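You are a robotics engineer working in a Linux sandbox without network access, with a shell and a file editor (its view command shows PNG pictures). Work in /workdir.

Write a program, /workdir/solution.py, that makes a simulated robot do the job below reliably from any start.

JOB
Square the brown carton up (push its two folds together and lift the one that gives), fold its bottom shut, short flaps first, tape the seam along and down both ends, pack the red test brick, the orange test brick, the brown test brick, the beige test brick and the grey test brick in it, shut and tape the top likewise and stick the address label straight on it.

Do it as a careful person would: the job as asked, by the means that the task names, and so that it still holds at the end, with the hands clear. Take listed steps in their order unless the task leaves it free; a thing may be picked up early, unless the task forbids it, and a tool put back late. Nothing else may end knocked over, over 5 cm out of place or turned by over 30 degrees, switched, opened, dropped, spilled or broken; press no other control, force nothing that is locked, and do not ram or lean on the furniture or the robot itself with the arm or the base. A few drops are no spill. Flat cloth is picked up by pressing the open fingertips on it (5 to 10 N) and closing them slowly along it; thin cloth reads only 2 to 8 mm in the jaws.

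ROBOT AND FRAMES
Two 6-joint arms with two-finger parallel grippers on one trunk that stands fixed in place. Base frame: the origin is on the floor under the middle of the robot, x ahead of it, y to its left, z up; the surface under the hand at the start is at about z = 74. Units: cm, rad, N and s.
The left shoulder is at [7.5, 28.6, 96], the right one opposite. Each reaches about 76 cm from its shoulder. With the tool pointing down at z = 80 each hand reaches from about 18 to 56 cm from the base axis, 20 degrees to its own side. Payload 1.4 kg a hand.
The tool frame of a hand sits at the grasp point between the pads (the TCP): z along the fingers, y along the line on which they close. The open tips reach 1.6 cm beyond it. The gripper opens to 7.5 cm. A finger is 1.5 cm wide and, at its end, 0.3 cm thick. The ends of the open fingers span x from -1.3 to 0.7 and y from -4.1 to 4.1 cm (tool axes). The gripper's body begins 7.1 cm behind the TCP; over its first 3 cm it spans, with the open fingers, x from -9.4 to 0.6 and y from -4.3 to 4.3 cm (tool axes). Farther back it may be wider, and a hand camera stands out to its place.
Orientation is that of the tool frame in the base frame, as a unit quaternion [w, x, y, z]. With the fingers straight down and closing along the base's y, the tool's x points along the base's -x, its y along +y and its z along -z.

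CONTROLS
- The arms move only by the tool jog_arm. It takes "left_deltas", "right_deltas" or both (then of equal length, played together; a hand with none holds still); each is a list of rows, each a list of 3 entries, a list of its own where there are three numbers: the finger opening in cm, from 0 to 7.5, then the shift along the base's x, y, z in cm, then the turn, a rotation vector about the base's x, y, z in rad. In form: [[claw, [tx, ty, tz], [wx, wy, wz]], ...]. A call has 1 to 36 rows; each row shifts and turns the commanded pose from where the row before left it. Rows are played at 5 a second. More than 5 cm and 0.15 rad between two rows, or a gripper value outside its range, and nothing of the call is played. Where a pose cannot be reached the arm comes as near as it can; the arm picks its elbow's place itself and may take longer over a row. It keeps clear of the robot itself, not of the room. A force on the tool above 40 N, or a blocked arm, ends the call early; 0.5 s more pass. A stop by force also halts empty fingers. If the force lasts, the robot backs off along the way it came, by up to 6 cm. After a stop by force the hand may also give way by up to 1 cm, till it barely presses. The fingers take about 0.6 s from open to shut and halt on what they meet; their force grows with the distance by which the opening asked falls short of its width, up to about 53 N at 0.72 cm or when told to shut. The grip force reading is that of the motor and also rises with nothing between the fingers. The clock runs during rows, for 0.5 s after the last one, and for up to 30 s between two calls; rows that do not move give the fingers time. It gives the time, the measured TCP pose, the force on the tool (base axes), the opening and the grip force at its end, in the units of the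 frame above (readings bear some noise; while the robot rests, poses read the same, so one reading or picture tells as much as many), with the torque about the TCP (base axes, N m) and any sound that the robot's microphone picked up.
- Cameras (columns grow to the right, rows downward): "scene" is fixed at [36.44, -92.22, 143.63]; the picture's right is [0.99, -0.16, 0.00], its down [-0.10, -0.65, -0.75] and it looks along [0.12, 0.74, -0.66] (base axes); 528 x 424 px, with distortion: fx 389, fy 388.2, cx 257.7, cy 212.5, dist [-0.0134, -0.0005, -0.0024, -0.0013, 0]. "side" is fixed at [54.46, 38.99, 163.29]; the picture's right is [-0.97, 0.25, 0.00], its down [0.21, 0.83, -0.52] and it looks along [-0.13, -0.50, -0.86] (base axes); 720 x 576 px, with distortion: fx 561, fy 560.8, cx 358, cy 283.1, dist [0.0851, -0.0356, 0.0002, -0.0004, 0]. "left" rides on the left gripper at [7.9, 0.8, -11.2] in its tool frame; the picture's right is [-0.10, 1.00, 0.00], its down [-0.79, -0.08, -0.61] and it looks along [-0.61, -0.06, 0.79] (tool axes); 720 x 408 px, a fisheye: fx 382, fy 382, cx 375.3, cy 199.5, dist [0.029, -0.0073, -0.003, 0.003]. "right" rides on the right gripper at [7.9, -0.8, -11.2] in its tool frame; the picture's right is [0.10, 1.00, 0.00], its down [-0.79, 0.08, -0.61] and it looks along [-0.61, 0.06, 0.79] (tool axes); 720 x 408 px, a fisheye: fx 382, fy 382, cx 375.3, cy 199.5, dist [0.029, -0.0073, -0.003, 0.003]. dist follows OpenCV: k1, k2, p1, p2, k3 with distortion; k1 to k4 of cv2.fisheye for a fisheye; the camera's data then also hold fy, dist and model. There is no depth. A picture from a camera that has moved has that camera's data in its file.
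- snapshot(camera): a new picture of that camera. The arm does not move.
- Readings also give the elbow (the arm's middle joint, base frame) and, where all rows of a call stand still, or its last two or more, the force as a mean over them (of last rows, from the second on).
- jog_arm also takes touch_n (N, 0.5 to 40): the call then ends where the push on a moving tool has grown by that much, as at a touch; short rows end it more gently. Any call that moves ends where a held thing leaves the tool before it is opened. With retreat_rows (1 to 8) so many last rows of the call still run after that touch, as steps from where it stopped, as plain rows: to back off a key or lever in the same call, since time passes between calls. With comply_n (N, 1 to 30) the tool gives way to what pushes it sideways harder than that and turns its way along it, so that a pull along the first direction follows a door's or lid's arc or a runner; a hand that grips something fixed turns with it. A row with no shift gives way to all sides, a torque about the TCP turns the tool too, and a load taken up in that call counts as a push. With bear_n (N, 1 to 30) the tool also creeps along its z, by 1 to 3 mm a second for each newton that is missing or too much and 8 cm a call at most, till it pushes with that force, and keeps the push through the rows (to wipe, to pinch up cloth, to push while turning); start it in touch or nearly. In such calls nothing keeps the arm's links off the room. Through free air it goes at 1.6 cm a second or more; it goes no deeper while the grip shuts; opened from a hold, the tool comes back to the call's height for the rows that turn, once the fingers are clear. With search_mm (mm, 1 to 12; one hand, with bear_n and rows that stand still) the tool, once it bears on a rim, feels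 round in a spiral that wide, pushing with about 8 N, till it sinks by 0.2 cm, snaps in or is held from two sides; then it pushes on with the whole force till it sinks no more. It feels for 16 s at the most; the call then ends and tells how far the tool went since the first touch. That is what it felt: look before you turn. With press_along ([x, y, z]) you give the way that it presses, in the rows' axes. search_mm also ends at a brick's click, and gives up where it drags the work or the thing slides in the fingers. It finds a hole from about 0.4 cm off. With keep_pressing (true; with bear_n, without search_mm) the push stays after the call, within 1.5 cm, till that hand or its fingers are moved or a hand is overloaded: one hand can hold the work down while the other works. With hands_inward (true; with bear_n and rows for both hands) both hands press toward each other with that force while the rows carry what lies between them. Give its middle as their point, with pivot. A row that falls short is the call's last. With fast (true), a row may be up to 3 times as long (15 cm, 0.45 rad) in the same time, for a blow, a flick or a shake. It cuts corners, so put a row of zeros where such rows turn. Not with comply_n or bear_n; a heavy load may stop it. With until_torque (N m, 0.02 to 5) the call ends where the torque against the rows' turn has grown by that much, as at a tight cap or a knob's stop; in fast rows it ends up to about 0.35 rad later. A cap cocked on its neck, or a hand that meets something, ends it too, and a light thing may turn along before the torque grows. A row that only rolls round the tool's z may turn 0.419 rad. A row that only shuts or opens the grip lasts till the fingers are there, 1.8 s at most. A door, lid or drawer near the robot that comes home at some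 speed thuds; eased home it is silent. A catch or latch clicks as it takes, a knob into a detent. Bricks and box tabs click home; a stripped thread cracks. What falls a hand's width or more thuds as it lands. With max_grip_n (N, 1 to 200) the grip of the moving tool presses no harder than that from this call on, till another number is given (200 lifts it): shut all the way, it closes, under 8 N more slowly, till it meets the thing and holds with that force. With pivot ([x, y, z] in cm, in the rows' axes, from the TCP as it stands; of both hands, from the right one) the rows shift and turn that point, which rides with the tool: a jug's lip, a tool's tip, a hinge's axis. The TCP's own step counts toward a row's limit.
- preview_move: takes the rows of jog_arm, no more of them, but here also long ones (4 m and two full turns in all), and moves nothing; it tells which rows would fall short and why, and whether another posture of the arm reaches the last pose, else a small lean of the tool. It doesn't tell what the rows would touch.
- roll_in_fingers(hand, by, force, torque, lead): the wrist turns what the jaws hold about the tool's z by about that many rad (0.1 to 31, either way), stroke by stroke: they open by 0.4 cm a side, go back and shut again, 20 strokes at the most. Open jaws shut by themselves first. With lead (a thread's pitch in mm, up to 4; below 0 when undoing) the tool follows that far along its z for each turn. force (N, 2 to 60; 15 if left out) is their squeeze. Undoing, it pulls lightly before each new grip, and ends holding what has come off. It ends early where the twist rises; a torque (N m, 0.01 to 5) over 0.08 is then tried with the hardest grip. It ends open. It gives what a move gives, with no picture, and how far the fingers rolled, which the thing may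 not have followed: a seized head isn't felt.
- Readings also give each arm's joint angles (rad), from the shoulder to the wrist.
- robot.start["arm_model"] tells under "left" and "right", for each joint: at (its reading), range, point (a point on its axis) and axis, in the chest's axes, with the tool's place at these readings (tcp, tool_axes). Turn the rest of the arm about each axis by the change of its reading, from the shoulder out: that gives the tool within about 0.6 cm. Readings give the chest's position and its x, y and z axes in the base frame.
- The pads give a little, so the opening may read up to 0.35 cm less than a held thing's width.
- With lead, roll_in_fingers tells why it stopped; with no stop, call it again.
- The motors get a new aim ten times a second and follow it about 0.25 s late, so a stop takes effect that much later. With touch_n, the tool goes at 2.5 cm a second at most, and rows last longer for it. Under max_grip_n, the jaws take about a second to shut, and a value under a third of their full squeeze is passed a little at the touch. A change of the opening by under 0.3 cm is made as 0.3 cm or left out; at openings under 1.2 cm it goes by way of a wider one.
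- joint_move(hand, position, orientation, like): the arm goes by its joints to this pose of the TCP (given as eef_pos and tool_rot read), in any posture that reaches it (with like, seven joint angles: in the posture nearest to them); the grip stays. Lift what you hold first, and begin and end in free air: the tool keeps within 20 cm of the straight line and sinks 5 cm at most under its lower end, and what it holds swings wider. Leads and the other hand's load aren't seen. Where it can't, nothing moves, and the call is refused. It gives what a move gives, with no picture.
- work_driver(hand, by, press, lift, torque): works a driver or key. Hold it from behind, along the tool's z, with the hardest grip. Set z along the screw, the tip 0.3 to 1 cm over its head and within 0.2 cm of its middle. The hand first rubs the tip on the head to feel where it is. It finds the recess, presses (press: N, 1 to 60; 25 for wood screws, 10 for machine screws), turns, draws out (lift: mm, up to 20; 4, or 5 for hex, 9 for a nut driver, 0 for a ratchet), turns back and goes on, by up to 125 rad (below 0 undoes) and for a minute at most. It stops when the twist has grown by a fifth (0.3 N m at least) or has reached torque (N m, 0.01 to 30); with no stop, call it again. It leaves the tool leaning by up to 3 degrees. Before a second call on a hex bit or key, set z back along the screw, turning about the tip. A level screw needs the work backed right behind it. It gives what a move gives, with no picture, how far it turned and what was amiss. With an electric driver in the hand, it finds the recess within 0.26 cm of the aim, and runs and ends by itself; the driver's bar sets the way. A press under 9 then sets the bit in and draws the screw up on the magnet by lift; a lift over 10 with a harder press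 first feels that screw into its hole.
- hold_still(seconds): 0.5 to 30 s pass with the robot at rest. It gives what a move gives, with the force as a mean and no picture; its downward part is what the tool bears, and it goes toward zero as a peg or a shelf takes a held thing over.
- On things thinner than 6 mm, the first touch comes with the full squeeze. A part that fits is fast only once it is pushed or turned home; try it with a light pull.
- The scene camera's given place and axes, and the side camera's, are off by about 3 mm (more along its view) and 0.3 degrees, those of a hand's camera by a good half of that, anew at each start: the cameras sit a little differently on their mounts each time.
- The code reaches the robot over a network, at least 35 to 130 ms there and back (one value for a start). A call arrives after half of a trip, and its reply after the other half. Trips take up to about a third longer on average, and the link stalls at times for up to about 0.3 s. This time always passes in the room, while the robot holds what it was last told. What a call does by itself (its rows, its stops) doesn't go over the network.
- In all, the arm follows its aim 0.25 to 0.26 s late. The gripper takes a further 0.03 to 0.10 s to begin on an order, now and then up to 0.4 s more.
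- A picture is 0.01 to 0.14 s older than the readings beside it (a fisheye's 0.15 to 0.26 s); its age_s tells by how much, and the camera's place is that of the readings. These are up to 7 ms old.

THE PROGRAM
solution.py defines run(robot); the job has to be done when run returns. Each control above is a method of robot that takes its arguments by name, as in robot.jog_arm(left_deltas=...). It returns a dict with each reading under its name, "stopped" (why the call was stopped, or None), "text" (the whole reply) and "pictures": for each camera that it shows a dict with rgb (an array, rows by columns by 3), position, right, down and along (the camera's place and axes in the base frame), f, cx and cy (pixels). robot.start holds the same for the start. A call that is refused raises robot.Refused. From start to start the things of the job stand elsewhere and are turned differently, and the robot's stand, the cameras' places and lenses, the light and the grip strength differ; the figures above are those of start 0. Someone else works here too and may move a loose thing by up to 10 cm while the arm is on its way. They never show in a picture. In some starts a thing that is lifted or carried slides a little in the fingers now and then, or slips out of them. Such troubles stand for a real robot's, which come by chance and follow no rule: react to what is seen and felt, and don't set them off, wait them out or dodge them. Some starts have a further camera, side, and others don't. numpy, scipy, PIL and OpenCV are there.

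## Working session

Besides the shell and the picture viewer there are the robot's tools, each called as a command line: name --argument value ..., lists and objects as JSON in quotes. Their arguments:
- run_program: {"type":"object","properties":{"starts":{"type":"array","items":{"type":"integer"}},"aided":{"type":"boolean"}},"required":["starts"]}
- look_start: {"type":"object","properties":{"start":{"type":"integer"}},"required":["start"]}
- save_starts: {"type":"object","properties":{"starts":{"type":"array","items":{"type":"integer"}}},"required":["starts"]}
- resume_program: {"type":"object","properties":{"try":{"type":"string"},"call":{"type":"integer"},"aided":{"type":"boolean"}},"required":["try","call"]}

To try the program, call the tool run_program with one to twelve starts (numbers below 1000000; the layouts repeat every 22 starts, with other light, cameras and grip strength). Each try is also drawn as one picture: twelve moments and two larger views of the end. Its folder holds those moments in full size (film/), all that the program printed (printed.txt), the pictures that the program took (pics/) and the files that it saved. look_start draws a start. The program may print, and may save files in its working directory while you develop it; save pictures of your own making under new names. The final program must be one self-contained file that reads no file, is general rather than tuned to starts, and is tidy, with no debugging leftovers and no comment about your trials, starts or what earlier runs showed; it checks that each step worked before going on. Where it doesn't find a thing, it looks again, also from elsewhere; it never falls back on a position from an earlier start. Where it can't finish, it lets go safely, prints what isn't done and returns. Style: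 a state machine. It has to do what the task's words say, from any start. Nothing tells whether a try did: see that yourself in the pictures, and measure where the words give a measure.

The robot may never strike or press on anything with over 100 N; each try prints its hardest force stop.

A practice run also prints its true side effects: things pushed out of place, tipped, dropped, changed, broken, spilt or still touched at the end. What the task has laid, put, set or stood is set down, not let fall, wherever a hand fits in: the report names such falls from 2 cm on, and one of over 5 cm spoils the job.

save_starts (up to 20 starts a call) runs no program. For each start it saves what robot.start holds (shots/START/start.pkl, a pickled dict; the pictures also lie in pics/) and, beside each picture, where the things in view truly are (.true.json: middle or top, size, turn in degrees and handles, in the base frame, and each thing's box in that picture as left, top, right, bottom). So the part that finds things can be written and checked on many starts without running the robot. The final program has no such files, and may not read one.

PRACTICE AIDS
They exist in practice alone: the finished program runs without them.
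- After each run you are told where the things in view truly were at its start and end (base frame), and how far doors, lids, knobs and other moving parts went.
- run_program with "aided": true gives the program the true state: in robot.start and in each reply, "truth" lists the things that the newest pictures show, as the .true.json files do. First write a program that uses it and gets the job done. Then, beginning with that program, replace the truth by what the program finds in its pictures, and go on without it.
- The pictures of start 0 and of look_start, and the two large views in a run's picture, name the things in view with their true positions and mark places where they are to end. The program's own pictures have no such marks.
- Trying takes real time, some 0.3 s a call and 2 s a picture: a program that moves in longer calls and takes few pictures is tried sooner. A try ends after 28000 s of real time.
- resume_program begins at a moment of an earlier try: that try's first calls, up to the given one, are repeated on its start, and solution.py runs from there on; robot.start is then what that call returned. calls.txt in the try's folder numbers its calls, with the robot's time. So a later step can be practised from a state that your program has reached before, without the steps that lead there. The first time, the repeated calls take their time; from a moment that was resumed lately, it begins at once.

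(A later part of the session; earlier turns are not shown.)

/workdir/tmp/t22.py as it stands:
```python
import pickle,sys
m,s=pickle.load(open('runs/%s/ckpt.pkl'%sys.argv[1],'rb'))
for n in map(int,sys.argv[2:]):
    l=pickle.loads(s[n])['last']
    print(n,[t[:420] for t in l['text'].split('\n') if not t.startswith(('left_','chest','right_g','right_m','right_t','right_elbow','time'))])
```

View /workdir/runs/067_start154/film.png

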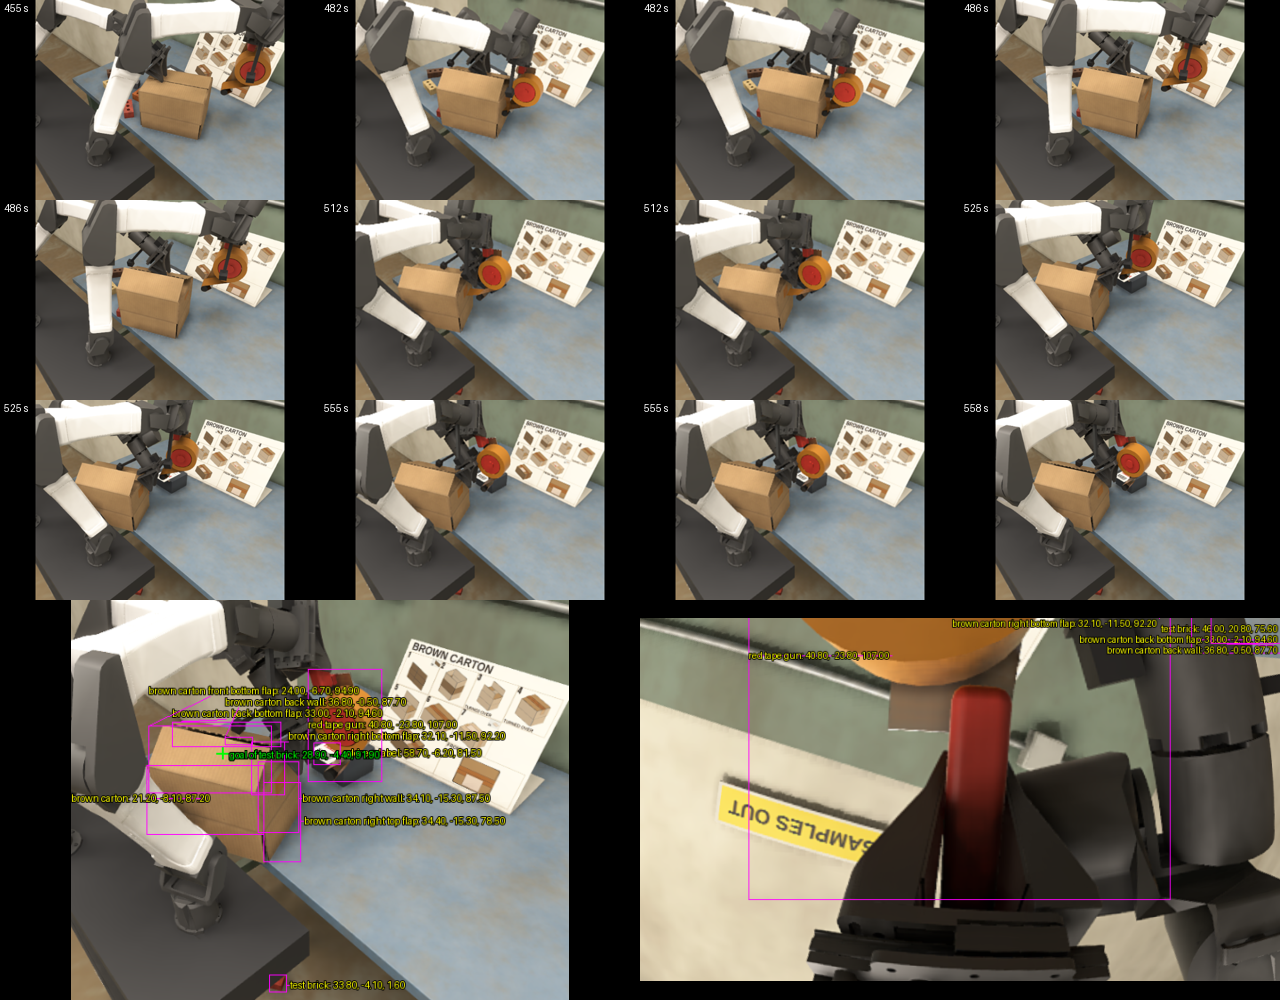

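```bash
cd /workdir && cat dev/ol; ls runs/067*; dev/ol 067_start154 240; cat runs/067*/calls.txt | cut -c1-200 | tail -50
```

```text
#!/bin/bash
# print a try's log, trimmed: dev/ol 056_start88 [width] [from pattern]
cd /workdir; cat runs/$1/log.txt | sed -E 's/stops so far: [0-9]+, the hardest at [0-9]+ N( .. )?//' | grep -v '^#[0-9]* t[0-9]* \(jog\|hol\) .* $' | sed -n "/${3:-.}/,\$p" | cut -c1-${2:-200}
calls.txt
ckpt.pkl
film
film.png
log.txt
pics
printed.txt
solution.py
== tape t458 from #197 real 4
   #198 roll [-15.6  -5.8 107. ] -> [ -0.3 -15.3  -6.4] rips 0 true [  0.7 -15.4  -6.9] h 107 axis [-0.   -0.01] F [-3.  8. -6.] box [0.1 0. ] -0 left [0.2 5.7 1.5]
   #199 roll [-13.6  -5.8 107. ] -> [  0.  -13.9  -6. ] rips 0 true [  0.7 -14.3  -6.5] h 106 axis [ 0.   -0.02] F [ 3. -9. -2.] box [0.1 0. ] -0 left [0.2 5.7 1.5]
#200 t462 jog l p[ 42.9 -20.8  96. ] F[-2.  3.  0.] w4.03 stops so far: 1 // stopped in row 3 (left hand): the arm was blocked (hand on something outside); the commanded pose is now the measured one
#201 t466 jog r p[ 53.9 -43.4 103. ] F[-1. -1. -7.] w2.18 stops so far: 1
   #201 roll [-13.6  -3.6 107. ] -> [-2.6 -8.4 -5.3] rips 0 true [ -1.3 -14.5  -5.9] h 116 axis [-0.05  0.06] F [-1. -1. -7.] box [-0.5  5.6] -0 left [ 0.8 -1.8  3.4]
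#202 t470 jog r p[ 52.2 -40.3 106.3] F[  7. -10.  -2.] w2.18 heard: rip // stops so far: 1
   #202 roll [-13.6  -0.3 107. ] -> [ -2.1 -11.3  -3. ] rips 1 true [ -0.1 -14.3  -3.5] h 112 axis [-0.02  0.06] F [  2. -12.  -2.] box [-1.5  2.5] -0 left [ 1.8 -3.6  3.2]
#203 t472 jog r p[ 51.4 -38.8 107.4] F[ 6. -6. -2.] w2.18 stops so far: 1
   #203 roll [-13.6  -0.3 105. ] -> [ -1.2 -13.7  -3. ] rips 0 true [  0.9 -14.4  -3.5] h 106 axis [0.03 0.03] F [ 2. -8. -2.] box [-1.4  0.4] -0 left [ 1.7 -3.7  3.2]
#204 t474 jog l p[ 43.1 -20.6  96.4] F[ 0. -0.  1.] w4.03 stops so far: 2 // stopped in row 6 (left hand): the arm was blocked (hand on something outside); the commanded pose is now the measured one
#205 t478 jog r p[ 47.8 -33.8 110.2] F[ 5. -5. -1.] w2.18 stops so far: 2
   #205 roll [-11.2   2.2  88. ] -> [ -1.8 -13.3  -2.3] rips 0 true [  0.4 -14.4  -2.6] h 88 axis [0.11 0.03] F [ 3. -7. -1.] box [-1.5  0.7] -1 left [ 2.4 -3.8  3.6]
#206 t482 jog r p[ 47.5 -33.9 104.4] F[-1. -3. -3.] w2.18 stops so far: 2
   #206 roll [-11.2   1.4  86. ] -> [ -4.8 -12.7  -7.7] rips 0 true [ -2.3 -14.2  -8. ] h 89 axis [0.12 0.16] F [-2. -2. -3.] box [-1.7  0.8] -1 left [ 2.5 -3.9  3.4]
tape: the roller missed the top
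== tape t482 from #206 real 52
   TRUE #206 travel right 0.8 via 0 kbf 65; fbf 53; lbf 94; lw 88; rbf 90; carton [30.9, -23.2, 87.6] yaw -63.0 tilt 90; pe gun [46.7, -36.3, 98.6] yaw -152.0 tilt 80
#207 t484 jog r p[ 51.9 -41.  108. ] F[-3.  3. -7.] w2.18 heard: snap // stops so far: 2
#208 t486 jog r p[ 52.  -39.4 114. ] F[ 2. -2. -4.] w2.18 stops so far: 2
   TRUE #211 gun fit [ 0.19 -0.28  0.03 -0.11  0.14  0.33] 65/118 kbf 65; fbf 53; lbf 94; lw 88; rbf 90; carton [30.9, -23.1, 87.6] yaw -63.0 tilt 90; pe gun [52.1, -40.7, 107.9] yaw 100.0 tilt 92
#212 t489 jog r p[ 52.6 -39.9 105. ] F[-0.  1. -1.] w2.18 stops so far: 2
   #212 roll [-15.6  -5.8 107. ] -> [  0.1 -15.2  -5.6] rips 0 true [  2.9 -16.   -5.8] h 107 axis [-0.03 -0.03] F [ 0.  1. -1.] box [-1.6  0.9] -1 left [ 2.4 -4.   3.5]
#213 t490 jog r p[ 51.8 -38.3 105.3] F[ 6. -5. -2.] w2.18 stops so far: 2
   #213 roll [-13.6  -5.8 107. ] -> [  0.2 -13.6  -5.4] rips 0 true [  2.9 -14.7  -5.7] h 106 axis [-0.02 -0.04] F [ 3. -7. -2.] box [-1.6  0.9] -1 left [ 2.4 -4.   3.5]
#214 t493 jog l p[ 43.2 -20.7  96. ] F[-3.  3. -1.] w4.03 stops so far: 3 // stopped in row 8 (left hand): the arm was blocked (hand on something outside); the commanded pose is now the measured one
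#215 t497 jog r p[ 50.9 -37.8 103.6] F[ 1. -4. -8.] w2.18 stops so far: 3
   #215 roll [-13.6  -3.6 107. ] -> [ -2.1 -10.8  -5.9] rips 0 true [ -0.  -14.4  -6.3] h 112 axis [-0.03  0.06] F [-1. -3. -8.] box [-1.5  3.2] -0 left [ 2.2 -6.7  3.4]
#216 t501 jog r p[ 48.9 -34.4 103.1] F[ 2. -4. -8.] w2.18 stops so far: 3
   #216 roll [-13.6  -3.6 107. ] -> [-2.8 -8.6 -5.5] rips 0 true [ -0.7 -14.4  -6. ] h 115 axis [-0.05  0.07] F [-0. -4. -8.] box [-1.5  5.3] -0 left [  2.3 -11.4   3.3]
#217 t504 jog r p[ 45.6 -29.  106.3] F[ 6. -6. -3.] w2.18 heard: rip, thud, thud // stops so far: 3
   #217 roll [-13.6  -0.3 107. ] -> [-3.6 -5.8 -1.1] rips 1 true [  1.  -14.4  -1.7] h 121 axis [-0.08  0.08] F [ 3. -8. -3.] box [-4.   8.2] -0 left [  4.7 -18.6   2.8]
#218 t507 jog r p[ 44.  -26.1 108.4] F[ 5. -6. -2.] w2.18 stops so far: 3
   #218 roll [-13.6  -0.3 105. ] -> [ -0.9 -14.8  -2.4] rips 0 true [  2.6 -15.5  -2.8] h 105 axis [0.09 0.02] F [ 1. -8. -2.] box [-3.4  0.3] 1 left [  4.6 -18.1   2.4]
#219 t509 jog l p[ 41.1 -17.8  92.2] F[-4.  7.  9.] w4.03 stops so far: 3
#220 t512 jog r p[ 40.8 -23.  109.5] F[ 12. -10.  -9.] w2.18 stops so far: 3
   #220 roll [-11.2   2.2  88. ] -> [ -4.2 -17.3  -3.2] rips 0 true [  0.1 -19.   -3.9] h 83 axis [0.23 0.07] F [  6. -14.  -9.] box [-3.9  0.6] 1 left [  3.2 -15.3  -1.3]
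#221 t515 jog r p[ 39.9 -21.8 107.4] F[  5. -10.  -6.] w2.18 right hand out of reach, approached as far as the arm can: row 11 (row 11: the arm would meet the other arm; short by 0.5 cm and 0.017 rad) // heard: snap // stops so far: 3
   #221 roll [-11.2   1.4  86. ] -> [ -5.6 -16.3  -5.1] rips 0 true [  0.3 -20.5  -5.8] h 80 axis [0.13 0.08] F [ -0. -11.  -6.] box [-3.3  2.8] -3 left [  3.1 -15.1  -3.1]
tape: the taping was stopped
== tape t515 from #221 real 116
#222 t516 jog r p[ 39.9 -21.8 107.4] F[ 4. -8. -7.] w2.18 right hand out of reach, approached as far as the arm can: row 1 (row 1: the arm would meet the other arm; short by 3.1 cm and 0.087 rad) // stops so far: 3
tape: the right arm did not get through
== tape t516 from #222 real 119
#223 t523 jog r p[ 43.9 -24.6 112.6] F[ 5. -5. -2.] w2.18 stops so far: 3
#224 t524 jog r p[ 44.4 -24.8 114. ] F[ -6.   1. -11.] w2.18 stops so far: 3
#225 t525 jog r p[ 44.3 -25.  114.7] F[ 0.  2. -7.] w2.18 stops so far: 3
   TRUE #228 gun fit [-0.    0.15 -0.18  0.34 -5.69 -0.02] 61/82 kbf 85; fbf 53; rbf 90; carton [21.4, -8.5, 87.2] yaw -64.0 tilt 89; pe gun [44.9, -25.8, 108.4] yaw 64.0 tilt 98
#229 t528 jog r p[ 45.3 -25.8 105.6] F[ 0.  0. -1.] w2.18 stops so far: 3
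   #229 roll [-15.6  -5.8 107. ] -> [  0.4 -14.8  -5. ] rips 0 true [  5.1 -17.3  -5.4] h 106 axis [-0.06 -0.05] F [ 0.  0. -1.] box [-3.1  2.7] -2 left [  3.5 -15.1  -3.8]
#230 t530 jog r p[ 44.5 -24.6 105.5] F[ 7. -4. -3.] w2.18 stops so far: 3
   #230 roll [-13.6  -5.8 107. ] -> [  0.4 -13.7  -5.4] rips 0 true [  4.9 -16.7  -5.9] h 104 axis [-0.05 -0.05] F [ 4. -7. -3.] box [-3.1  2.7] -2 left [  3.5 -15.1  -3.8]
#231 t531 jog l p[ 39.4 -15.7  89. ] F[ 1. -0. 18.] w4.03 stops so far: 3
#232 t534 jog r p[ 43.9 -24.2 105.2] F[  3.  -4. -15.] w2.24 stops so far: 3
   #232 roll [-13.6  -3.6 107. ] -> [ -0.9 -12.5  -5.3] rips 0 true [  3.8 -16.3  -6.3] h 105 axis [-0.04 -0.01] F [  1.  -5. -15.] box [-3.   2.8] -2 left [  3.4 -15.2  -4.2]
#233 t538 jog r p[ 43.6 -23.5 104.9] F[  4.  -4. -16.] w2.24 stops so far: 3
   #233 roll [-13.6  -3.6 107. ] -> [ -0.8 -12.7  -5.5] rips 0 true [  4.  -15.7  -6.7] h 104 axis [-0.03 -0.02] F [  2.  -5. -16.] box [-3.1  1.8] -2 left [  3.5 -15.2  -4.2]
#234 t541 jog r p[ 43.4 -23.2 104.5] F[  9.  -6. -15.] w2.24 stops so far: 3
   #234 roll [-13.6  -3.6 107. ] -> [ -1.1 -11.9  -5.6] rips 0 true [  4.7 -14.7  -6.8] h 106 axis [-0.01 -0.05] F [  6. -10. -15.] box [-3.1  1.8] -2 left [  3.5 -15.2  -4.3]
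#235 t544 jog r p[ 42.9 -23.  104.3] F[ 10. -11. -16.] w2.21 stops so far: 3
   #235 roll [-13.6  -3.6 107. ] -> [ -0.7 -12.6  -5.6] rips 0 true [  5.2 -14.3  -6.9] h 107 axis [ 0.07 -0.05] F [  3. -14. -16.] box [-3.1  0.2] -2 left [  3.4 -15.2  -4.3]
#236 t548 jog r p[ 42.2 -23.5 104.6] F[  5.  -9. -24.] w2.21 stops so far: 3
   #236 roll [-13.6  -0.3 107. ] -> [ -2.9 -12.3  -4.9] rips 0 true [  3.3 -14.2  -6.7] h 107 axis [0.08 0.03] F [ -0. -11. -24.] box [-3.1  0.1] -3 left [  2.3 -14.9  -4.2]
#237 t550 jog r p[ 42.3 -23.5 106.8] F[  5.  -6. -13.] w2.21 stops so far: 3
   #237 roll [-13.6  -0.3 105. ] -> [ -2.7 -17.   -4.5] rips 0 true [  3.7 -17.2  -5.8] h 98 axis [ 0.06 -0.02] F [  2.  -8. -13.] box [-3. -1.] -3 left [  2.6 -15.1  -4.3]
#238 t552 jog l p[ 38.8 -15.8  89.5] F[-2.  1.  7.] w4.12 stops so far: 3
#239 t555 jog r p[ 40.3 -19.9 112.5] F[ 13. -17. -17.] w2.18 the left forearm leant on something, up to 9 N // stops so far: 3
   #239 roll [-11.2   2.2  88. ] -> [ -3.  -21.   -0.3] rips 0 true [  3.4 -22.2  -1.1] h 72 axis [ 0.13 -0.05] F [  4. -21. -17.] box [-3.1 -1. ] -3 left [  2.5 -15.7  -1. ]
#240 t558 jog r p[ 39.9 -19.8 112.8] F[ 13. -16.  -4.] w2.18 right hand out of reach, approached as far as the arm can: row 11 (row 11: the arm would meet the other arm; short by 0.5 cm and 0.017 rad) // the left forearm leant on something,
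   #240 roll [-11.2   1.4  86. ] -> [ -2.9 -21.2  -0.1] rips 0 true [  3.6 -22.6  -0.4] h 71 axis [ 0.15 -0.08] F [  4. -20.  -4.] box [-3.1 -1. ] -3 left [  2.5 -15.8  -0.8]
tape: the taping was stopped
== END tape #240
192 453.9 s jog_arm
193 454.9 s jog_arm
194 455.0 s snapshot
195 455.1 s snapshot
196 455.2 s snapshot
197 457.7 s jog_arm
198 458.8 s jog_arm
199 460.6 s jog_arm
200 462.3 s jog_arm
201 466.3 s jog_arm
202 469.9 s jog_arm
203 472.1 s jog_arm
204 474.3 s jog_arm
205 478.1 s jog_arm
206 482.1 s jog_arm
207 484.2 s jog_arm
208 486.0 s jog_arm
209 486.1 s snapshot
210 486.2 s snapshot
211 486.3 s snapshot
212 488.7 s jog_arm
213 490.5 s jog_arm
214 493.2 s jog_arm
215 497.2 s jog_arm
216 501.0 s jog_arm
217 504.4 s jog_arm
218 506.7 s jog_arm
219 508.6 s jog_arm
220 512.4 s jog_arm
221 515.2 s jog_arm
222 516.4 s jog_arm
223 522.6 s jog_arm
224 523.8 s jog_arm
225 524.8 s jog_arm
226 524.8 s snapshot
227 524.9 s snapshot
228 525.0 s snapshot
229 527.5 s jog_arm
230 529.5 s jog_arm
231 530.7 s jog_arm
232 534.5 s jog_arm
233 537.8 s jog_arm
234 541.0 s jog_arm
235 544.4 s jog_arm
236 547.5 s jog_arm
237 550.4 s jog_arm
238 551.5 s jog_arm
239 555.3 s jog_arm
240 558.1 s jog_arm
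241 558.2 s snapshot
```

```bash
cd /workdir && cat src/a_base.py src/b_rig.py
```

```text
import itertools
import math
import re
from collections import Counter
from contextlib import suppress
from functools import lru_cache, partial

import cv2
import numpy as np
from scipy.optimize import least_squares
from scipy.spatial.transform import Rotation

X, Y, Z = np.eye(3)
HANDS = ("left", "right")
OPEN = 7.5
TABLE = 74.0
TIP = np.array([0, 0, 1.6])


def vec(*v):
    return np.array(v, float)


def unit(v):
    v = np.asarray(v, float)
    return v / np.linalg.norm(v)


def from_rotvec(v):
    return cv2.Rodrigues(np.array(v, float))[0]


def rotvec(R):
    return Rotation.from_matrix(R).as_rotvec()


def turn(axis, degrees):
    """Rotation matrix about an axis."""
    return from_rotvec(unit(axis) * math.radians(degrees))


def frame(z, x_hint):
    """Tool axes with the fingers along z and the camera's side towards x_hint."""
    z = unit(z)
    x = unit(np.asarray(x_hint, float) - z * np.dot(x_hint, z))
    return np.column_stack([x, np.cross(z, x), z])


def wrap(degrees, period=360.0):
    return (degrees + period / 2) % period - period / 2


class Pose:
    """A place and axes; a * b chains two poses, a(points) maps points."""

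    def __init__(self, p=(0, 0, 0), R=None):
        self.p = np.array(p, float)
        self.R = np.eye(3) if R is None else np.array(R, float)

    def __mul__(self, other):
        return Pose(self.p + self.R @ other.p, self.R @ other.R)

    def __call__(self, points):
        return np.asarray(points, float) @ self.R.T + self.p

    def inv(self):
        return Pose(-self.R.T @ self.p, self.R.T)

    def shifted(self, d):
        return Pose(self.p + np.asarray(d, float), self.R)

    def turned(self, R, about=None):
        about = self.p if about is None else np.asarray(about, float)
        return Pose(about + R @ (self.p - about), R @ self.R)

    def towards(self, other, t):
        return Pose(self.p + t * (other.p - self.p), from_rotvec(t * rotvec(other.R @ self.R.T)) @ self.R)

    def gap(self, other):
        """Distance in cm and angle in degrees to another pose."""
        return np.linalg.norm(other.p - self.p), math.degrees(np.linalg.norm(rotvec(other.R @ self.R.T)))


class Arm:
    """The six joints of one arm in closed form; the left arm mirrors the right."""

    LIMITS = np.array([[-148, 173], [-88, 118], [14, 175], [-88, 88], [2, 178], [-118, 118]], float)
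    RESERVE = np.array([[3, -3], [3, -3], [12, -3], [3, -3], [3, -3], [3, -3]], float)
    SPRINGS = np.radians([8000, 8000, 8000, 1000, 1000, 1000])  # N cm per degree
    UPPER, FORE, FORE_TILT, WRIST, HAND, OFFSET = 26.4, 25.22, 13.76, 7.4, 16.63, 4.4

    def __init__(self, hand, error=np.zeros(9)):
        self.sign = 1 if hand == "right" else -1
        self.calibrate(error)

    def calibrate(self, error):
        """error holds the degrees by which each joint stands beyond its reading, then the tool's shift in mid reach."""
        self.offsets = np.array(error[:6], float)
        self.limits = self.LIMITS + self.offsets[:, None]
        self.base = vec(6, -30 * self.sign, 96)
        middle = Pose((38, -18 * self.sign, 85), frame(-Z, -X))
        self.base = self.base + middle.p + error[6:9] - self.chain(self.solve(middle)[0] + self.offsets)[0].p

    def solve(self, pose):
        """Joint angles in degrees for a pose, and the reach left over in cm."""
        x, _, z = pose.R.T
        wrist = pose.p - self.OFFSET * x - self.HAND * z - self.base
        out = unit(vec(wrist[0], wrist[1], 0))
        pitch = math.atan2(-z[2], z @ out)
        yaw = math.asin(np.clip(z @ np.cross(Z, out), -1, 1))
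        under = -math.sin(pitch) * out - math.cos(pitch) * Z
        roll = math.atan2(np.cross(under, x) @ z, under @ x)
        r, h = wrist @ out - 2 - self.WRIST * math.cos(pitch), wrist[2] + self.WRIST * math.sin(pitch)
        span = math.hypot(r, h)
        bend = math.acos(np.clip((span ** 2 - self.UPPER ** 2 - self.FORE ** 2) / (2 * self.UPPER * self.FORE), -1, 1))
        lean = math.atan2(r, h) - math.atan2(self.FORE * math.sin(bend), self.UPPER + self.FORE * math.cos(bend))
        swing, lean, bend, pitch, yaw, roll = np.degrees([math.atan2(out[1], out[0]), lean, bend, pitch, yaw, roll])
        elbow = bend + self.FORE_TILT
        q = vec(self.sign * swing, lean, elbow, wrap(pitch - lean - elbow + 90), 90 - self.sign * yaw, self.sign * roll)
        return q, self.UPPER + self.FORE - span

    def chain(self, q):
        """The tool's pose at these joint angles, with each joint's axis and a point on it."""
        s = self.sign
        R, at = turn(Z, s * q[0]), self.base
        axes, points = [s * Z], [at]
        links = [(2 * X, Y, q[1]), (self.UPPER * Z, Y, q[2] - 90),
                 (self.FORE * (turn(Y, -self.FORE_TILT) @ X), Y, q[3]),
                 (self.WRIST * X, -s * Z, q[4] - 90), (0 * X, s * X, q[5])]
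        for link, axis, angle in links:
            at = at + R @ link
            axes.append(R @ axis)
            points.append(at)
            R = R @ turn(axis, angle)
        tool = Pose(at, R) * Pose((self.HAND, 0, -self.OFFSET), frame(X, -Z))
        return tool, np.array(axes), np.array(points)

    def lean(self, pose, force, at=None):
        """The command under which the soft arm rests at a pose while it exerts a force at a point."""
        q, _ = self.solve(pose)
        tool, axes, points = self.chain(q)
        at = pose(TIP) if at is None else at
        bent = self.chain(q + np.cross(axes, at - points) @ force / self.SPRINGS)[0]
        return bent * tool.inv() * pose

    def nearest(self, pose):
        """The pose itself if it is within reach, else one that keeps its fingertips and gives up some of its turn."""
        low, high = (self.limits + self.RESERVE).T
        q, spare = self.solve(pose)
        if spare > 0 and (low <= q).all() and (q <= high).all():
            return pose

        def miss(angles):
            tool = self.chain(angles)[0]
            return np.r_[tool(TIP) - pose(TIP), 4 * rotvec(tool.R @ pose.R.T)]

        return self.chain(least_squares(miss, np.clip(q, low + 0.1, high - 0.1), bounds=(low, high), max_nfev=25).x)[0]

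    def swing(self, start, end):
        """The poses, one a row, on the way from one pose to another with every joint turning evenly."""
        a, b = (self.solve(self.nearest(pose))[0] for pose in (start, end))
        count = max(1, math.ceil(np.abs(b - a).max() / 6))
        return [self.chain(a + (i + 1) / count * (b - a))[0] for i in range(count)]

    def margin(self, *poses):
        """Degrees to the nearest joint limit over these poses; a cm of spare reach counts as ten."""
        worst = np.inf
        for pose in poses:
            q, spare = self.solve(pose)
            worst = min(worst, (q - self.limits[:, 0]).min(), (self.limits[:, 1] - q).min(), 10 * spare)
        return worst


ARMS = {hand: Arm(hand) for hand in HANDS}  # as they truly are, once calibrated
NOMINAL = {hand: Arm(hand) for hand in HANDS}  # as the robot takes them to be


def tip(R, point):
    """The tool pose with these axes whose fingertips are at a point."""
    return Pose(np.asarray(point, float) - R @ TIP, R)


def heading(azimuth, dip, camera=-Z):
    """Tool axes with the fingers pointing along an azimuth and so many degrees below the horizon."""
    return frame(turn(Z, azimuth) @ turn(Y, dip) @ X, camera)


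def plumb(ahead, left):
    """Tool axes with the camera to the left and the fingers pointing down, swung ahead and left by so many degrees."""
    return turn(Y, -ahead) @ turn(X, left) @ frame(-Z, Y)


def level(point, yaw):
    return Pose(point, turn(Z, yaw))


def yaw_of(pose):
    return math.degrees(math.atan2(pose.R[1, 0], pose.R[0, 0]))


def nudge(step):
    """A small pose from a shift in cm and a rotation vector in degrees."""
    return Pose(step[:3], from_rotvec(np.radians(step[3:6])))


class Setback(Exception):
    """A step did not work out; the state named, or else the same one, is to be tried next."""

    def __init__(self, reason, state=None):
        super().__init__(reason)
        self.state = state


class Rig:
    """Both arms: keeps track of the poses aimed at and plays paths as rows, with the joints' friction made up for."""

    FRICTION = vec(0.27, 0.9, 0.35, 0.57, 0.47, 0.42)  # degrees by which each joint trails its command
    SAG = vec(0, 0.15, -0.8, 0, 0, 0)

    def __init__(self, robot):
        self.robot = robot
        self.last = robot.start
        self.aim = {h: self.pose(h) for h in HANDS}
        self.sent = {h: self.reading(h) for h in HANDS}
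        self.drag = {h: np.zeros(6) for h in HANDS}
        self.claw = {h: OPEN for h in HANDS}
        self.heard = Counter()

    def reading(self, hand):
        w, x, y, z = self.last[hand + "_tool_rot"]
        return Pose(self.last[hand + "_eef_pos"], Rotation.from_quat([x, y, z, w]).as_matrix())

    def joints(self, hand):
        return np.degrees(np.delete(self.last[hand + "_joint angles"], 2))

    def pose(self, hand):
        return ARMS[hand].chain(self.joints(hand) + ARMS[hand].offsets)[0]

    def calibrate(self, hand, error):
        arm = ARMS[hand]
        motors = arm.solve(self.aim[hand])[0] - arm.offsets
        arm.calibrate(error)
        self.aim[hand] = arm.chain(motors + arm.offsets)[0]

    def force(self, hand):
        return np.array(self.last.get(hand + "_mean force", self.last[hand + "_wrist_force"]))

    def width(self, hand):
        return self.last[hand + "_grip_width"]

    def commands(self, hand, poses):
        """What to command for these poses: each joint leads by its friction, in the way that it goes."""
        arm, out = ARMS[hand], []
        low, high = (arm.LIMITS + arm.RESERVE / 2).T
        before = arm.solve(self.aim[hand])[0]
        for pose in poses:
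            q = arm.solve(pose)[0]
            self.drag[hand] = np.clip(self.drag[hand] + np.clip(3 * (q - before), -0.7, 0.7), -1, 1)
            motors = q - arm.offsets + self.drag[hand] * self.FRICTION + self.SAG
            out.append(NOMINAL[hand].chain(np.clip(motors, low, high))[0])
            before = q
        return out

    def even(self, paths):
        """The same paths with every step that is too long for a row split up."""
        out, before = {h: [] for h in paths}, dict(self.aim)
        for step in zip(*paths.values()):
            gaps = [before[h].gap(pose) for h, (pose, _) in zip(paths, step)]
            n = max(1, *(math.ceil(max(d / 3.6, a / 6.5)) for d, a in gaps))
            for h, (pose, claw) in zip(paths, step):
                out[h] += [(before[h].towards(pose, (i + 1) / n), claw) for i in range(n)]
                before[h] = pose
        return out

    def play(self, paths, **options):
        """Plays, for each hand named, a list of (pose, opening), one a row. Tells whether all rows ran."""
        paths = {h: [(ARMS[h].nearest(pose), claw) for pose, claw in path] for h, path in paths.items()}
        count = max(len(path) for path in paths.values())
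        paths = self.even({h: list(path) + [path[-1]] * (count - len(path)) for h, path in paths.items()})
        count = max(len(path) for path in paths.values())
        calls = -(-count // 36)
        size = -(-count // calls)
        for first in range(0, count, size):
            parts = {h: path[first:first + size] for h, path in paths.items()}
            sent = {h: self.commands(h, [pose for pose, _ in part]) for h, part in parts.items()}
            rows = {h + "_deltas": [[float(claw), (b.p - a.p).tolist(), rotvec(b.R @ a.R.T).tolist()]
                                    for a, b, (_, claw) in zip([self.sent[h]] + sent[h], sent[h], part)]
                    for h, part in parts.items()}
            try:
                self.last = self.robot.jog_arm(**rows, **options)
            except self.robot.Refused as refusal:
                raise Setback(f"a move was refused: {refusal}") from refusal
            self.heard.update(re.findall(r"\w+", self.last.get("heard") or ""))
            short = re.search(r"out of reach.*?row (\d+)", self.last["text"])
            row = int(short[1]) - 1 if short else -1
            for hand, part in parts.items():
                self.aim[hand], self.sent[hand], self.claw[hand] = part[row][0], sent[hand][row], part[row][1]
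                if self.last["stopped"]:
                    self.aim[hand], self.sent[hand] = self.pose(hand), self.reading(hand)
            if self.last["stopped"] or short:
                return False
        return True

    def move(self, speed=3.0, spin=6.0, rest=1, claws=None, options=None, **goals):
        """Takes the hands named through their poses in straight lines, in step with each other."""
        goals = {h: [g] if isinstance(g, Pose) else list(g) for h, g in goals.items()}
        claws = {**self.claw, **(claws or {})}
        paths = {h: [] for h in goals}
        here = dict(self.aim)
        for k in range(max(len(g) for g in goals.values())):
            there = {h: g[min(k, len(g) - 1)] for h, g in goals.items()}
            gaps = [here[h].gap(there[h]) for h in goals]
            n = max(1, *(math.ceil(max(d / speed, a / spin) - 1e-6) for d, a in gaps))
            for h in goals:
                paths[h] += [(here[h].towards(there[h], (i + 1) / n), claws[h]) for i in range(n)]
            here = there
        return self.play({h: path + [path[-1]] * rest for h, path in paths.items()}, **(options or {}))

    def grip(self, hand, claw, rows=3, **options):
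        return self.play({hand: [(self.aim[hand], claw)] * rows}, **options)

    def wait(self, seconds):
        self.last = self.robot.hold_still(seconds=seconds)

    def glide(self, claws=None, **goals):
        """Takes the hands named through their poses with every joint turning evenly."""
        claws, paths = {**self.claw, **(claws or {})}, {}
        for hand, goal in goals.items():
            stops = [self.aim[hand], *([goal] if isinstance(goal, Pose) else goal)]
            poses = [pose for a, b in zip(stops, stops[1:]) for pose in ARMS[hand].swing(a, b)]
            paths[hand] = [(pose, claws[hand]) for pose in poses + poses[-1:]]
        return self.play(paths)

    def settle(self, within=0.35, **expected):
        """In free air, corrects the command till the tools are read where they are expected."""
        expected = {hand: ARMS[hand].nearest(pose) for hand, pose in expected.items()}
        for _ in range(2):
            goals = {}
            for hand, pose in expected.items():
                distance, angle = self.pose(hand).gap(pose)
                if distance > within or angle > 2:
                    goals[hand] = self.aim[hand]
                    self.aim[hand] = self.pose(hand) * pose.inv() * self.aim[hand]
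                    self.sent[hand] = self.commands(hand, [self.aim[hand]])[0]
            if not goals:
                break
            self.move(**goals, speed=1.5)
```

```bash
cd /workdir && ls runs | tail -8; dev/ol 066_start154 220; cat exps/e64.py; python3 tmp/t22.py 067_start154 200 204 214
```

```text
063_start132
064_start111
064_start113
064_start148
064_start154
065_start154
066_start154
067_start154
   #198 roll [-13.6  -5.8 107. ] -> [ -0.3 -13.6  -6.3] true [  0.4 -14.   -6.8] h 106 axis [-0.01 -0.02] F [-1. -2. -6.] box [0.1 0. ] -0 left [-0.1  5.2  1.5]
      left gap 9.0 [-3.  4. 10.] None
   #200 roll [-13.6  -5.3 107. ] -> [ -0.6 -13.2  -5.6] true [ -0.2 -14.4  -6.3] h 106 axis [-0.   -0.01] F [ 1. -6. -6.] box [0.1 0.5] 1 left [0.2 4.7 1.5]
      left gap 9.0 [-3.  4. 10.] None
   #202 roll [-13.6  -4.6 107. ] -> [ -0.7 -11.3  -5.1] true [ -0.5 -14.1  -5.7] h 110 axis [-0.01  0.  ] F [ 1. -5. -8.] box [0.1 2.3] 1 left [0.1 2.9 1.4]
      left gap 9.0 [-3.  4. 10.] None
#204 t467 jog r p[ 54.9 -44.  109. ] F[ 1. -1. -8.] w2.18 heard: rip
   #204 roll [-13.6  -0.5 107. ] -> [ -0.6 -11.4  -0.7] true [ -0.4 -14.1  -1.3] h 110 axis [-0.01  0.  ] F [ 0. -2. -8.] box [0.1 2.3] 1 left [0.1 2.9 1.4]
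      followed 2.2
   #206 roll [-13.6  -0.3 105. ] -> [ -0.2 -13.7  -0.5] true [  0.1 -14.2  -1. ] h 104 axis [ 0.01 -0.02] F [ 2. -6. -3.] box [0.1 0.1] 1 left [0.3 3.3 1.5]
      left gap 8.2 [ 3. -5.  9.] None
   #208 roll [-11.2   2.2  88. ] -> [  0.  -11.4   2.3] true [  0.1 -11.8   2. ] h 87 axis [ 0.02 -0.03] F [ 2. -4. -2.] box [0.1 0.1] 1 left [0.3 3.3 1.5]
#210 t476 jog r p[ 49.8 -35.1 114.2] F[-3.  0.  5.] w2.18 heard: rip
   #210 roll [-11.2   1.4  86. ] -> [  0.1 -11.5   1.5] true [  0.3 -11.9   1.4] h 85 axis [ 0.02 -0.03] F [-3.  2.  5.] box [0.1 0.1] 1 left [0.3 3.4 1.4]
#212 t481 jog r p[ 44.7 -26.2 114.4] F[ 4. -2.  6.] w2.18 heard: rip, rip
   #212 roll [-3.   1.4 80. ] -> [ 0.1 -3.3  1.5] true [ 0.3 -4.   1.5] h 78 axis [ 0.02 -0.04] F [ 2. -4.  6.] box [0.1 0.1] 1 left [0.3 3.4 1.5]
      left gap 8.8 [-5.  1. 14.] None
#217 t495 jog r p[ 38.1 -13.8 113.2] F[-0. -3.  4.] w2.18 heard: rip, rip, rip
#218 t500 jog r p[ 31.9  -3.3 109.9] F[ 0. -3.  4.] w2.18 heard: rip, rip, rip
   #218 roll [11.4  1.4 42. ] -> [-0.4 10.8  1.1] true [-0.4  9.7  1.7] h 39 axis [ 0.03 -0.02] F [-1. -3.  4.] box [0.2 0.1] 1 left [5.4 8.8 1.2]
      left gap 8.8 [-4.  2. 14.] None
   #220 roll [11.6  1.5 42. ] -> [-0.4 11.2  1.4] true [-0.2 10.3  1.8] h 40 axis [ 0.02 -0.04] F [ 2. -0. -7.] box [0.2 0.1] 1 left [5.4 8.8 1.2]
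#222 t504 jog r p[ 30.    0.2 106.9] F[-1. -2. -2.] w2.18 heard: rip
   #222 roll [14.2 -1.  40. ] -> [-0.2 14.7 -1.9] true [ 0.2 14.1 -1.6] h 40 axis [-0.   -0.03] F [-1. -1. -2.] box [0.2 0.1] 1 left [5.4 8.8 1.2]
   #224 roll [13.6 -1.  40. ] -> [-0.4 13.7 -1.9] true [ 0.  13.4 -1.8] h 40 axis [ 0.01 -0.04] F [ 2.  5. -2.] box [0.2 0.1] 1 left [5.5 8.9 1.2]
      left gap 8.6 [-4. -1. 13.] None
      left gap 12.0 [-0. -2. 19.] None
#227 t509 jog r p[ 30.5  -0.8 106.2] F[-2.  4. -1.] w2.18 heard: rip
   #227 roll [13.6 -1.5 40. ] -> [-0.6 13.6 -2.5] true [-0.  13.3 -2.2] h 40 axis [ 0.01 -0.03] F [ 0.  5. -1.] box [0.2 0.1] 1 left [5.4 9.  0.8]
      left gap 12.0 [-1. -3. 19.] None
   #229 roll [13.6 -2.2 40. ] -> [-0.6 13.5 -3.2] true [-0.2 13.3 -3. ] h 40 axis [ 0.03 -0.03] F [-1.  4. -2.] box [0.2 0.1] 1 left [5.4 9.  0.8]
      left gap 12.0 [-1. -2. 19.] None
#231 t513 jog r p[ 30.6  -0.9 104.8] F[-4.  5. -0.] w2.18 heard: rip
   #231 roll [13.6 -3.  40. ] -> [-0.7 13.4 -3.9] true [ 0.  13.2 -3.6] h 40 axis [ 0.02 -0.04] F [-1.  6. -0.] box [0.2 0.1] 1 left [5.4 9.  0.9]
      left gap 12.0 [-1. -3. 19.] None
   #233 roll [13.6 -4.  40. ] -> [-0.7 13.4 -5.1] true [ 0.1 13.4 -4.9] h 41 axis [ 0.03 -0.04] F [-1.  6. -1.] box [0.2 0.1] 1 left [5.4 9.  0.9]
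      left gap 12.0 [-1. -3. 20.] None
   #235 roll [13.6 -5.8 40. ] -> [-0.6 13.4 -6.9] true [ 0.2 13.1 -6.6] h 40 axis [ 0.02 -0.04] F [-2.  7.  0.] box [0.2 0.1] 1 left [5.4 9.  0.9]
      left gap 12.0 [-1. -2. 19.] None
      followed -0.2
   #237 roll [13.8 -5.8 40. ] -> [-0.2 14.6 -7.3] true [ 0.4 13.7 -7.1] h 41 axis [-0.   -0.03] F [-1. -3. -6.] box [0.2 0.3] 1 left [5.3 8.9 1.7]
   #241 roll [13.8 -5.8 55. ] -> [ 0.2 14.8 -6.3] true [-0.3 14.6 -6.5] h 57 axis [-0.   -0.04] F [ 2.  3. -6.] box [0.8 0.1] -0 left [21.6 38.7  6. ]
   #243 roll [13.8 -5.8 65. ] -> [ 0.8 15.2 -5.4] true [ 0.2 15.4 -5.6] h 67 axis [-0.01 -0.07] F [ 2.  3. -4.] box [ 0.8 -0.5] -0 left [21.6 39.3  6. ]
   #245 roll [13.8 -5.8 72. ] -> [ 1.  15.3 -5. ] true [ 0.3 16.1 -5.3] h 74 axis [-0.01 -0.07] F [ 2.  4. -4.] box [ 0.9 -1. ] -0 left [21.5 39.8  6. ]
   #247 roll [19.5 -5.8 72. ] -> [-0.6 20.  -7. ] true [-1.4 20.6 -7.4] h 72 axis [-0.   -0.01] F [-3. -4. -6.] box [ 0.9 -1. ] -0 left [21.5 39.8  6. ]
#249 t534 jog r p[ 31.   -2.  119.6] F[ 0. -5. -9.] w2.18 heard: snap
   #249 roll [19.5  8.  65. ] -> [-0.2 20.5  7.2] true [-1.2 20.8  6.9] h 65 axis [-0.   -0.03] F [-2. -4. -9.] box [ 0.9 -1. ] -0 left [21.5 39.8  6. ]
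def experiment(spy, rig):
    job = make_job(spy, rig); roll = job.roll
    def gap(): print('      left gap %.1f' % np.linalg.norm(rig.sent['left'].p - rig.reading('left').p), rig.force('left').round(), rig.last['stopped'])
    def follow(side):
        d = job.roller_place()[1] - side * END
        job.carton.numbers[:2] += d * job.box.R[:2, 1]; print('      followed %.1f' % d)
    roll((-END, -TAIL, 107), (-END, -TAIL, 107, (3, 0)), left=[(0, -1, -20), (0, -5, -20)]); gap()
    for f, z in ((4.5, -5.3), (5.5, -4.6), (6.5, -3.9), (7.5, -3)):
        roll((-END, z, 107, (f, 0.3))); gap()
        if job.roller_place()[1] > -END + 2: break
    roll((-END, -0.5, 107, (f, 0.5)))
    follow(-1)
    roll((-END, -0.3, 105, (0.5, 0)), left=[(0, 0, -20)], speed=0.8); gap()
    roll((-END, 2, 98), (-11.2, 2.2, 88), speed=0.8)
    roll((-11.2, 1.37, 86), (-11.2, 1.37, 86, (0, -8)))
    if job.roller_place()[2] < 0: return
    roll((-3, 1.37, 80, (0.5, -8)), speed=0.6)
    def hold(h, force=(0, 0, 0)): return job.at('left', heading(-130, 10) @ turn(Z, -40), (5.5, 9, h + 0.4), force)
    rig.move(left=[job.at("left", heading(-90, 38), (0, 5, 2.5)), hold(3)], speed=1.5)
    rig.move(left=[hold(0.6), hold(0.6, (0, 0, -3))], claws={"left": 0}, speed=1)
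    job.bear_down(hold(0.6), 30); gap()
    roll((4, 1.37, 60, (0.5, -8)), (11.4, 1.37, 42, (0.3, -7)), speed=0.6); gap()
    roll((11.6, 1.5, 42), speed=0.8)
    roll((END + 0.8, 1.2, 40), (END + 0.6, -1, 40), speed=0.8)
    roll((END, -1, 40), (END, -1, 40, (-3, 0)), left=[(0, 0, -30), (0, 6, -30)]); gap()
    rig.move(left=job.bearing((0, 7, -30), 12), speed=2, rest=0); gap()
    for f, z in ((4.5, -1.5), (5.5, -2.2), (6.5, -3), (7.5, -4), (7.5, -TAIL)):
        roll((END, z, 40, (-f, -0.3))); gap()
        if job.roller_place()[1] < END - 2.5: break
    follow(1)
    roll((END + 0.3, -TAIL, 40), left=[(0, 0, -3)], speed=1.5)
    rig.move(left=[hold(5), job.at("left", heading(-110, 20), (14, 26, 12)), Pose((44, 22, 100), heading(-70, 25))], claws={"left": OPEN})
    spy.snapshot(camera='left')
    for slope in (55, 65, 72):
        roll((END + 0.3, -TAIL, slope), speed=1)
    roll((END + 6, -TAIL, 72), speed=0.7)
    roll((END + 6, 8, 65), speed=2)
    spy.snapshot(camera='left'); spy.snapshot(camera='side')
200 ['right_eef_pos: [55.44, -45.52, 102.98]', 'right_wrist_force: [0.3, -0.6, -2.1]', 'right_joint angles: [-0.574, 0.436, 0.0, 1.552, 0.14, 0.534, -0.241]', "left joints allow a turn about the tool's z of: [1.92, -2.094]", 'stops so far: 1', 'stopped in row 3 (left hand): the arm was blocked (hand on something outside); the commanded pose is now the measured one']
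204 ['right_eef_pos: [51.26, -39.24, 106.02]', 'right_wrist_force: [-1.2, 0.2, -2.8]', 'right_joint angles: [-0.478, 0.154, 0.0, 1.768, 0.201, 0.66, -0.202]', "left joints allow a turn about the tool's z of: [1.92, -2.094]", 'stops so far: 2', 'stopped in row 6 (left hand): the arm was blocked (hand on something outside); the commanded pose is now the measured one']
214 ['right_eef_pos: [51.7, -38.72, 103.91]', 'right_wrist_force: [0.7, -2.0, -2.4]', 'right_joint angles: [-0.48, 0.175, 0.0, 1.897, -0.042, 0.604, -0.136]', "left joints allow a turn about the tool's z of: [1.92, -2.094]", 'stops so far: 3', 'stopped in row 8 (left hand): the arm was blocked (hand on something outside); the commanded pose is now the measured one']
```

```bash
cd /workdir && dev/ol 065_start154 200 | tail -45; ls runs/067_start154/film runs/067_start154/pics
```

```text
   #198 roll [-15.6  -5.8 105. ] -> [ -0.1 -15.8  -6. ] true [  0.9 -15.9  -6.3] h 104 axis [ 0.   -0.02] F [ 0. -0. -2.] box [0.1 0. ] -0 left [0.2 5.7 1.5]
   #200 roll [-13.6  -5.8 107. ] -> [-1.2 -8.8 -5.2] true [ -0.3 -14.2  -5.8] h 114 axis [-0.04 -0.  ] F [-2. -0. -4.] box [-0.2  4.9] 1 left [ 0.4 -0.1  1.6]
   #202 roll [-13.6  -4.  107. ] -> [-1.2 -8.9 -3.7] true [ -0.5 -14.2  -4.3] h 114 axis [-0.05  0.01] F [ 1. -3. -8.] box [-0.2  4.9] 1 left [ 0.4 -0.1  1.6]
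   #204 roll [-13.6  -2.  107. ] -> [-1.2 -8.9 -1.7] true [ -0.6 -14.1  -2.3] h 114 axis [-0.05  0.02] F [ 0. -2. -8.] box [-0.2  4.9] 1 left [ 0.4 -0.1  1.6]
   #206 roll [-13.6  -0.5 107. ] -> [-1.2 -8.9 -0.1] true [ -0.5 -14.2  -0.8] h 114 axis [-0.05  0.01] F [ 0. -1. -8.] box [-0.2  4.9] 1 left [ 0.4 -0.1  1.6]
   #208 roll [-13.6  -0.3 105. ] -> [ -0.4 -13.2  -0.5] true [  0.5 -17.9  -0.9] h 106 axis [ 0.02 -0.01] F [ 1. -4. -4.] box [-0.2  4.9] 1 left [0.5 1.  1.6]
   #210 roll [-11.4   2.2  88. ] -> [  0.1 -11.6   2.4] true [  0.5 -16.8   2. ] h 87 axis [ 0.02 -0.03] F [ 3. -7.  0.] box [-0.2  4.9] 1 left [0.5 1.  1.5]
   #212 roll [-11.4   1.4  86. ] -> [-3.  -9.  -3.3] true [ -2.5 -14.3  -3.7] h 92 axis [0.03 0.1 ] F [-1. -0. -2.] box [-0.2  4.9] 1 left [0.5 1.  1.5]
   #214 roll [-3.   1.4 80. ] -> [-3.5 -5.6 -2.5] true [ -2.  -14.2  -2.9] h 77 axis [0.03 0.09] F [  3. -10.  -1.] box [-0.5  7.6] -3 left [ 0.9 -1.6  1.6]
#220 t502 jog r p[ 32.7  -8.3 105.1] F[  1. -11.  -4.] w2.18 heard: thud, thud
   #220 roll [11.6  1.4 40. ] -> [-6.2  6.2 -1.1] true [ -2.3 -13.9  -0.4] h 31 axis [-0.5   0.12] F [ -4. -11.  -4.] box [ 4.4 14.2] -39 left [ 3.9 -2.2 -4.1]
   #222 roll [11.8  1.5 40. ] -> [-4.3  6.6  2.5] true [ -1.3 -12.1   3. ] h 33 axis [-0.52  0.03] F [-1. -6. -5.] box [ 4.3 14.2] -39 left [ 3.9 -2.2 -4.2]
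   #224 roll [14.  -0.8 38. ] -> [-4.9  7.4  2. ] true [ -1.2 -12.    2.9] h 25 axis [-0.52  0.05] F [-2. -5.  4.] box [ 3.7 14.8] -40 left [ 4.1 -2.1 -4.6]
   #226 roll [13.6 -0.8 38. ] -> [-5.2  6.7  1.2] true [ -1.1 -12.3   2. ] h 26 axis [-0.49  0.06] F [-2.  0.  1.] box [ 3.5 14.8] -39 left [ 4.  -2.1 -4.8]
   #228 roll [13.6 -5.8 38. ] -> [-5.7  6.  -1.7] true [ -1.1 -13.3  -0.8] h 24 axis [-0.43  0.02] F [-1. -3.  8.] box [ 3.4 14.7] -38 left [ 4.  -2.  -5.1]
   #230 roll [13.8 -5.8 40. ] -> [-5.2  6.8 -2. ] true [ -0.7 -12.8  -1.2] h 28 axis [-0.5   0.01] F [-1. -6.  0.] box [ 3.5 14.8] -41 left [ 4.3 -2.4 -4.6]
   #233 roll [13.8 -5.8 55. ] -> [ 0.4 13.1 -5.4] true [ 1.3 -5.6 -5.3] h 65 axis [-0.74 -0.05] F [ 2. -1. -7.] box [ 3.9 16.7] -49 left [-5.9 29.8  6.9]
   #235 roll [13.8 -5.8 65. ] -> [ 0.8 13.2 -5.1] true [ 1.7 -5.1 -5.2] h 74 axis [-0.74 -0.07] F [ 2.  0. -8.] box [ 3.9 16.7] -49 left [-5.9 29.8  6.9]
   #237 roll [13.8 -5.8 72. ] -> [ 1.1 13.  -4.9] true [ 1.7 -5.1 -5.2] h 79 axis [-0.74 -0.07] F [ 2.  1. -7.] box [ 3.9 16.7] -49 left [-6.  29.7  6.8]
   #239 roll [19.5 -5.8 72. ] -> [ 1.1 18.2 -5.3] true [ 0.4 -4.9 -5.4] h 77 axis [-0.6  -0.11] F [-1. -6. -6.] box [ 5.  21.2] -38 left [ 1.7 26.1  6.8]
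   #241 roll [19.5  8.  65. ] -> [ 0.  20.3  7. ] true [-2.1 -3.4  6.7] h 74 axis [-0.65 -0.09] F [-2. -4. -9.] box [ 5.2 21.1] -38 left [ 1.5 26.1  6.8]
   TRUE #242 cut kbf 48; fbf 53; lbf 93; lw 88; carton [30.0, -3.1, 92.4] yaw -100.0 tilt 169; pe gun [34.1, -7.2, 114.1] yaw -48.0 tilt 96
runs/067_start154/film:
00_455s.png
01_482s.png
02_482s.png
03_486s.png
04_486s.png
05_512s.png
06_512s.png
07_525s.png
08_525s.png
09_555s.png
10_555s.png
11_558s.png

runs/067_start154/pics:
248_scene.json
248_scene.png
249_left.json
249_left.png
250_right.json
250_right.png
266_scene.json
266_scene.png
267_left.json
267_left.png
268_right.json
268_right.png
282_side.json
282_side.png
```

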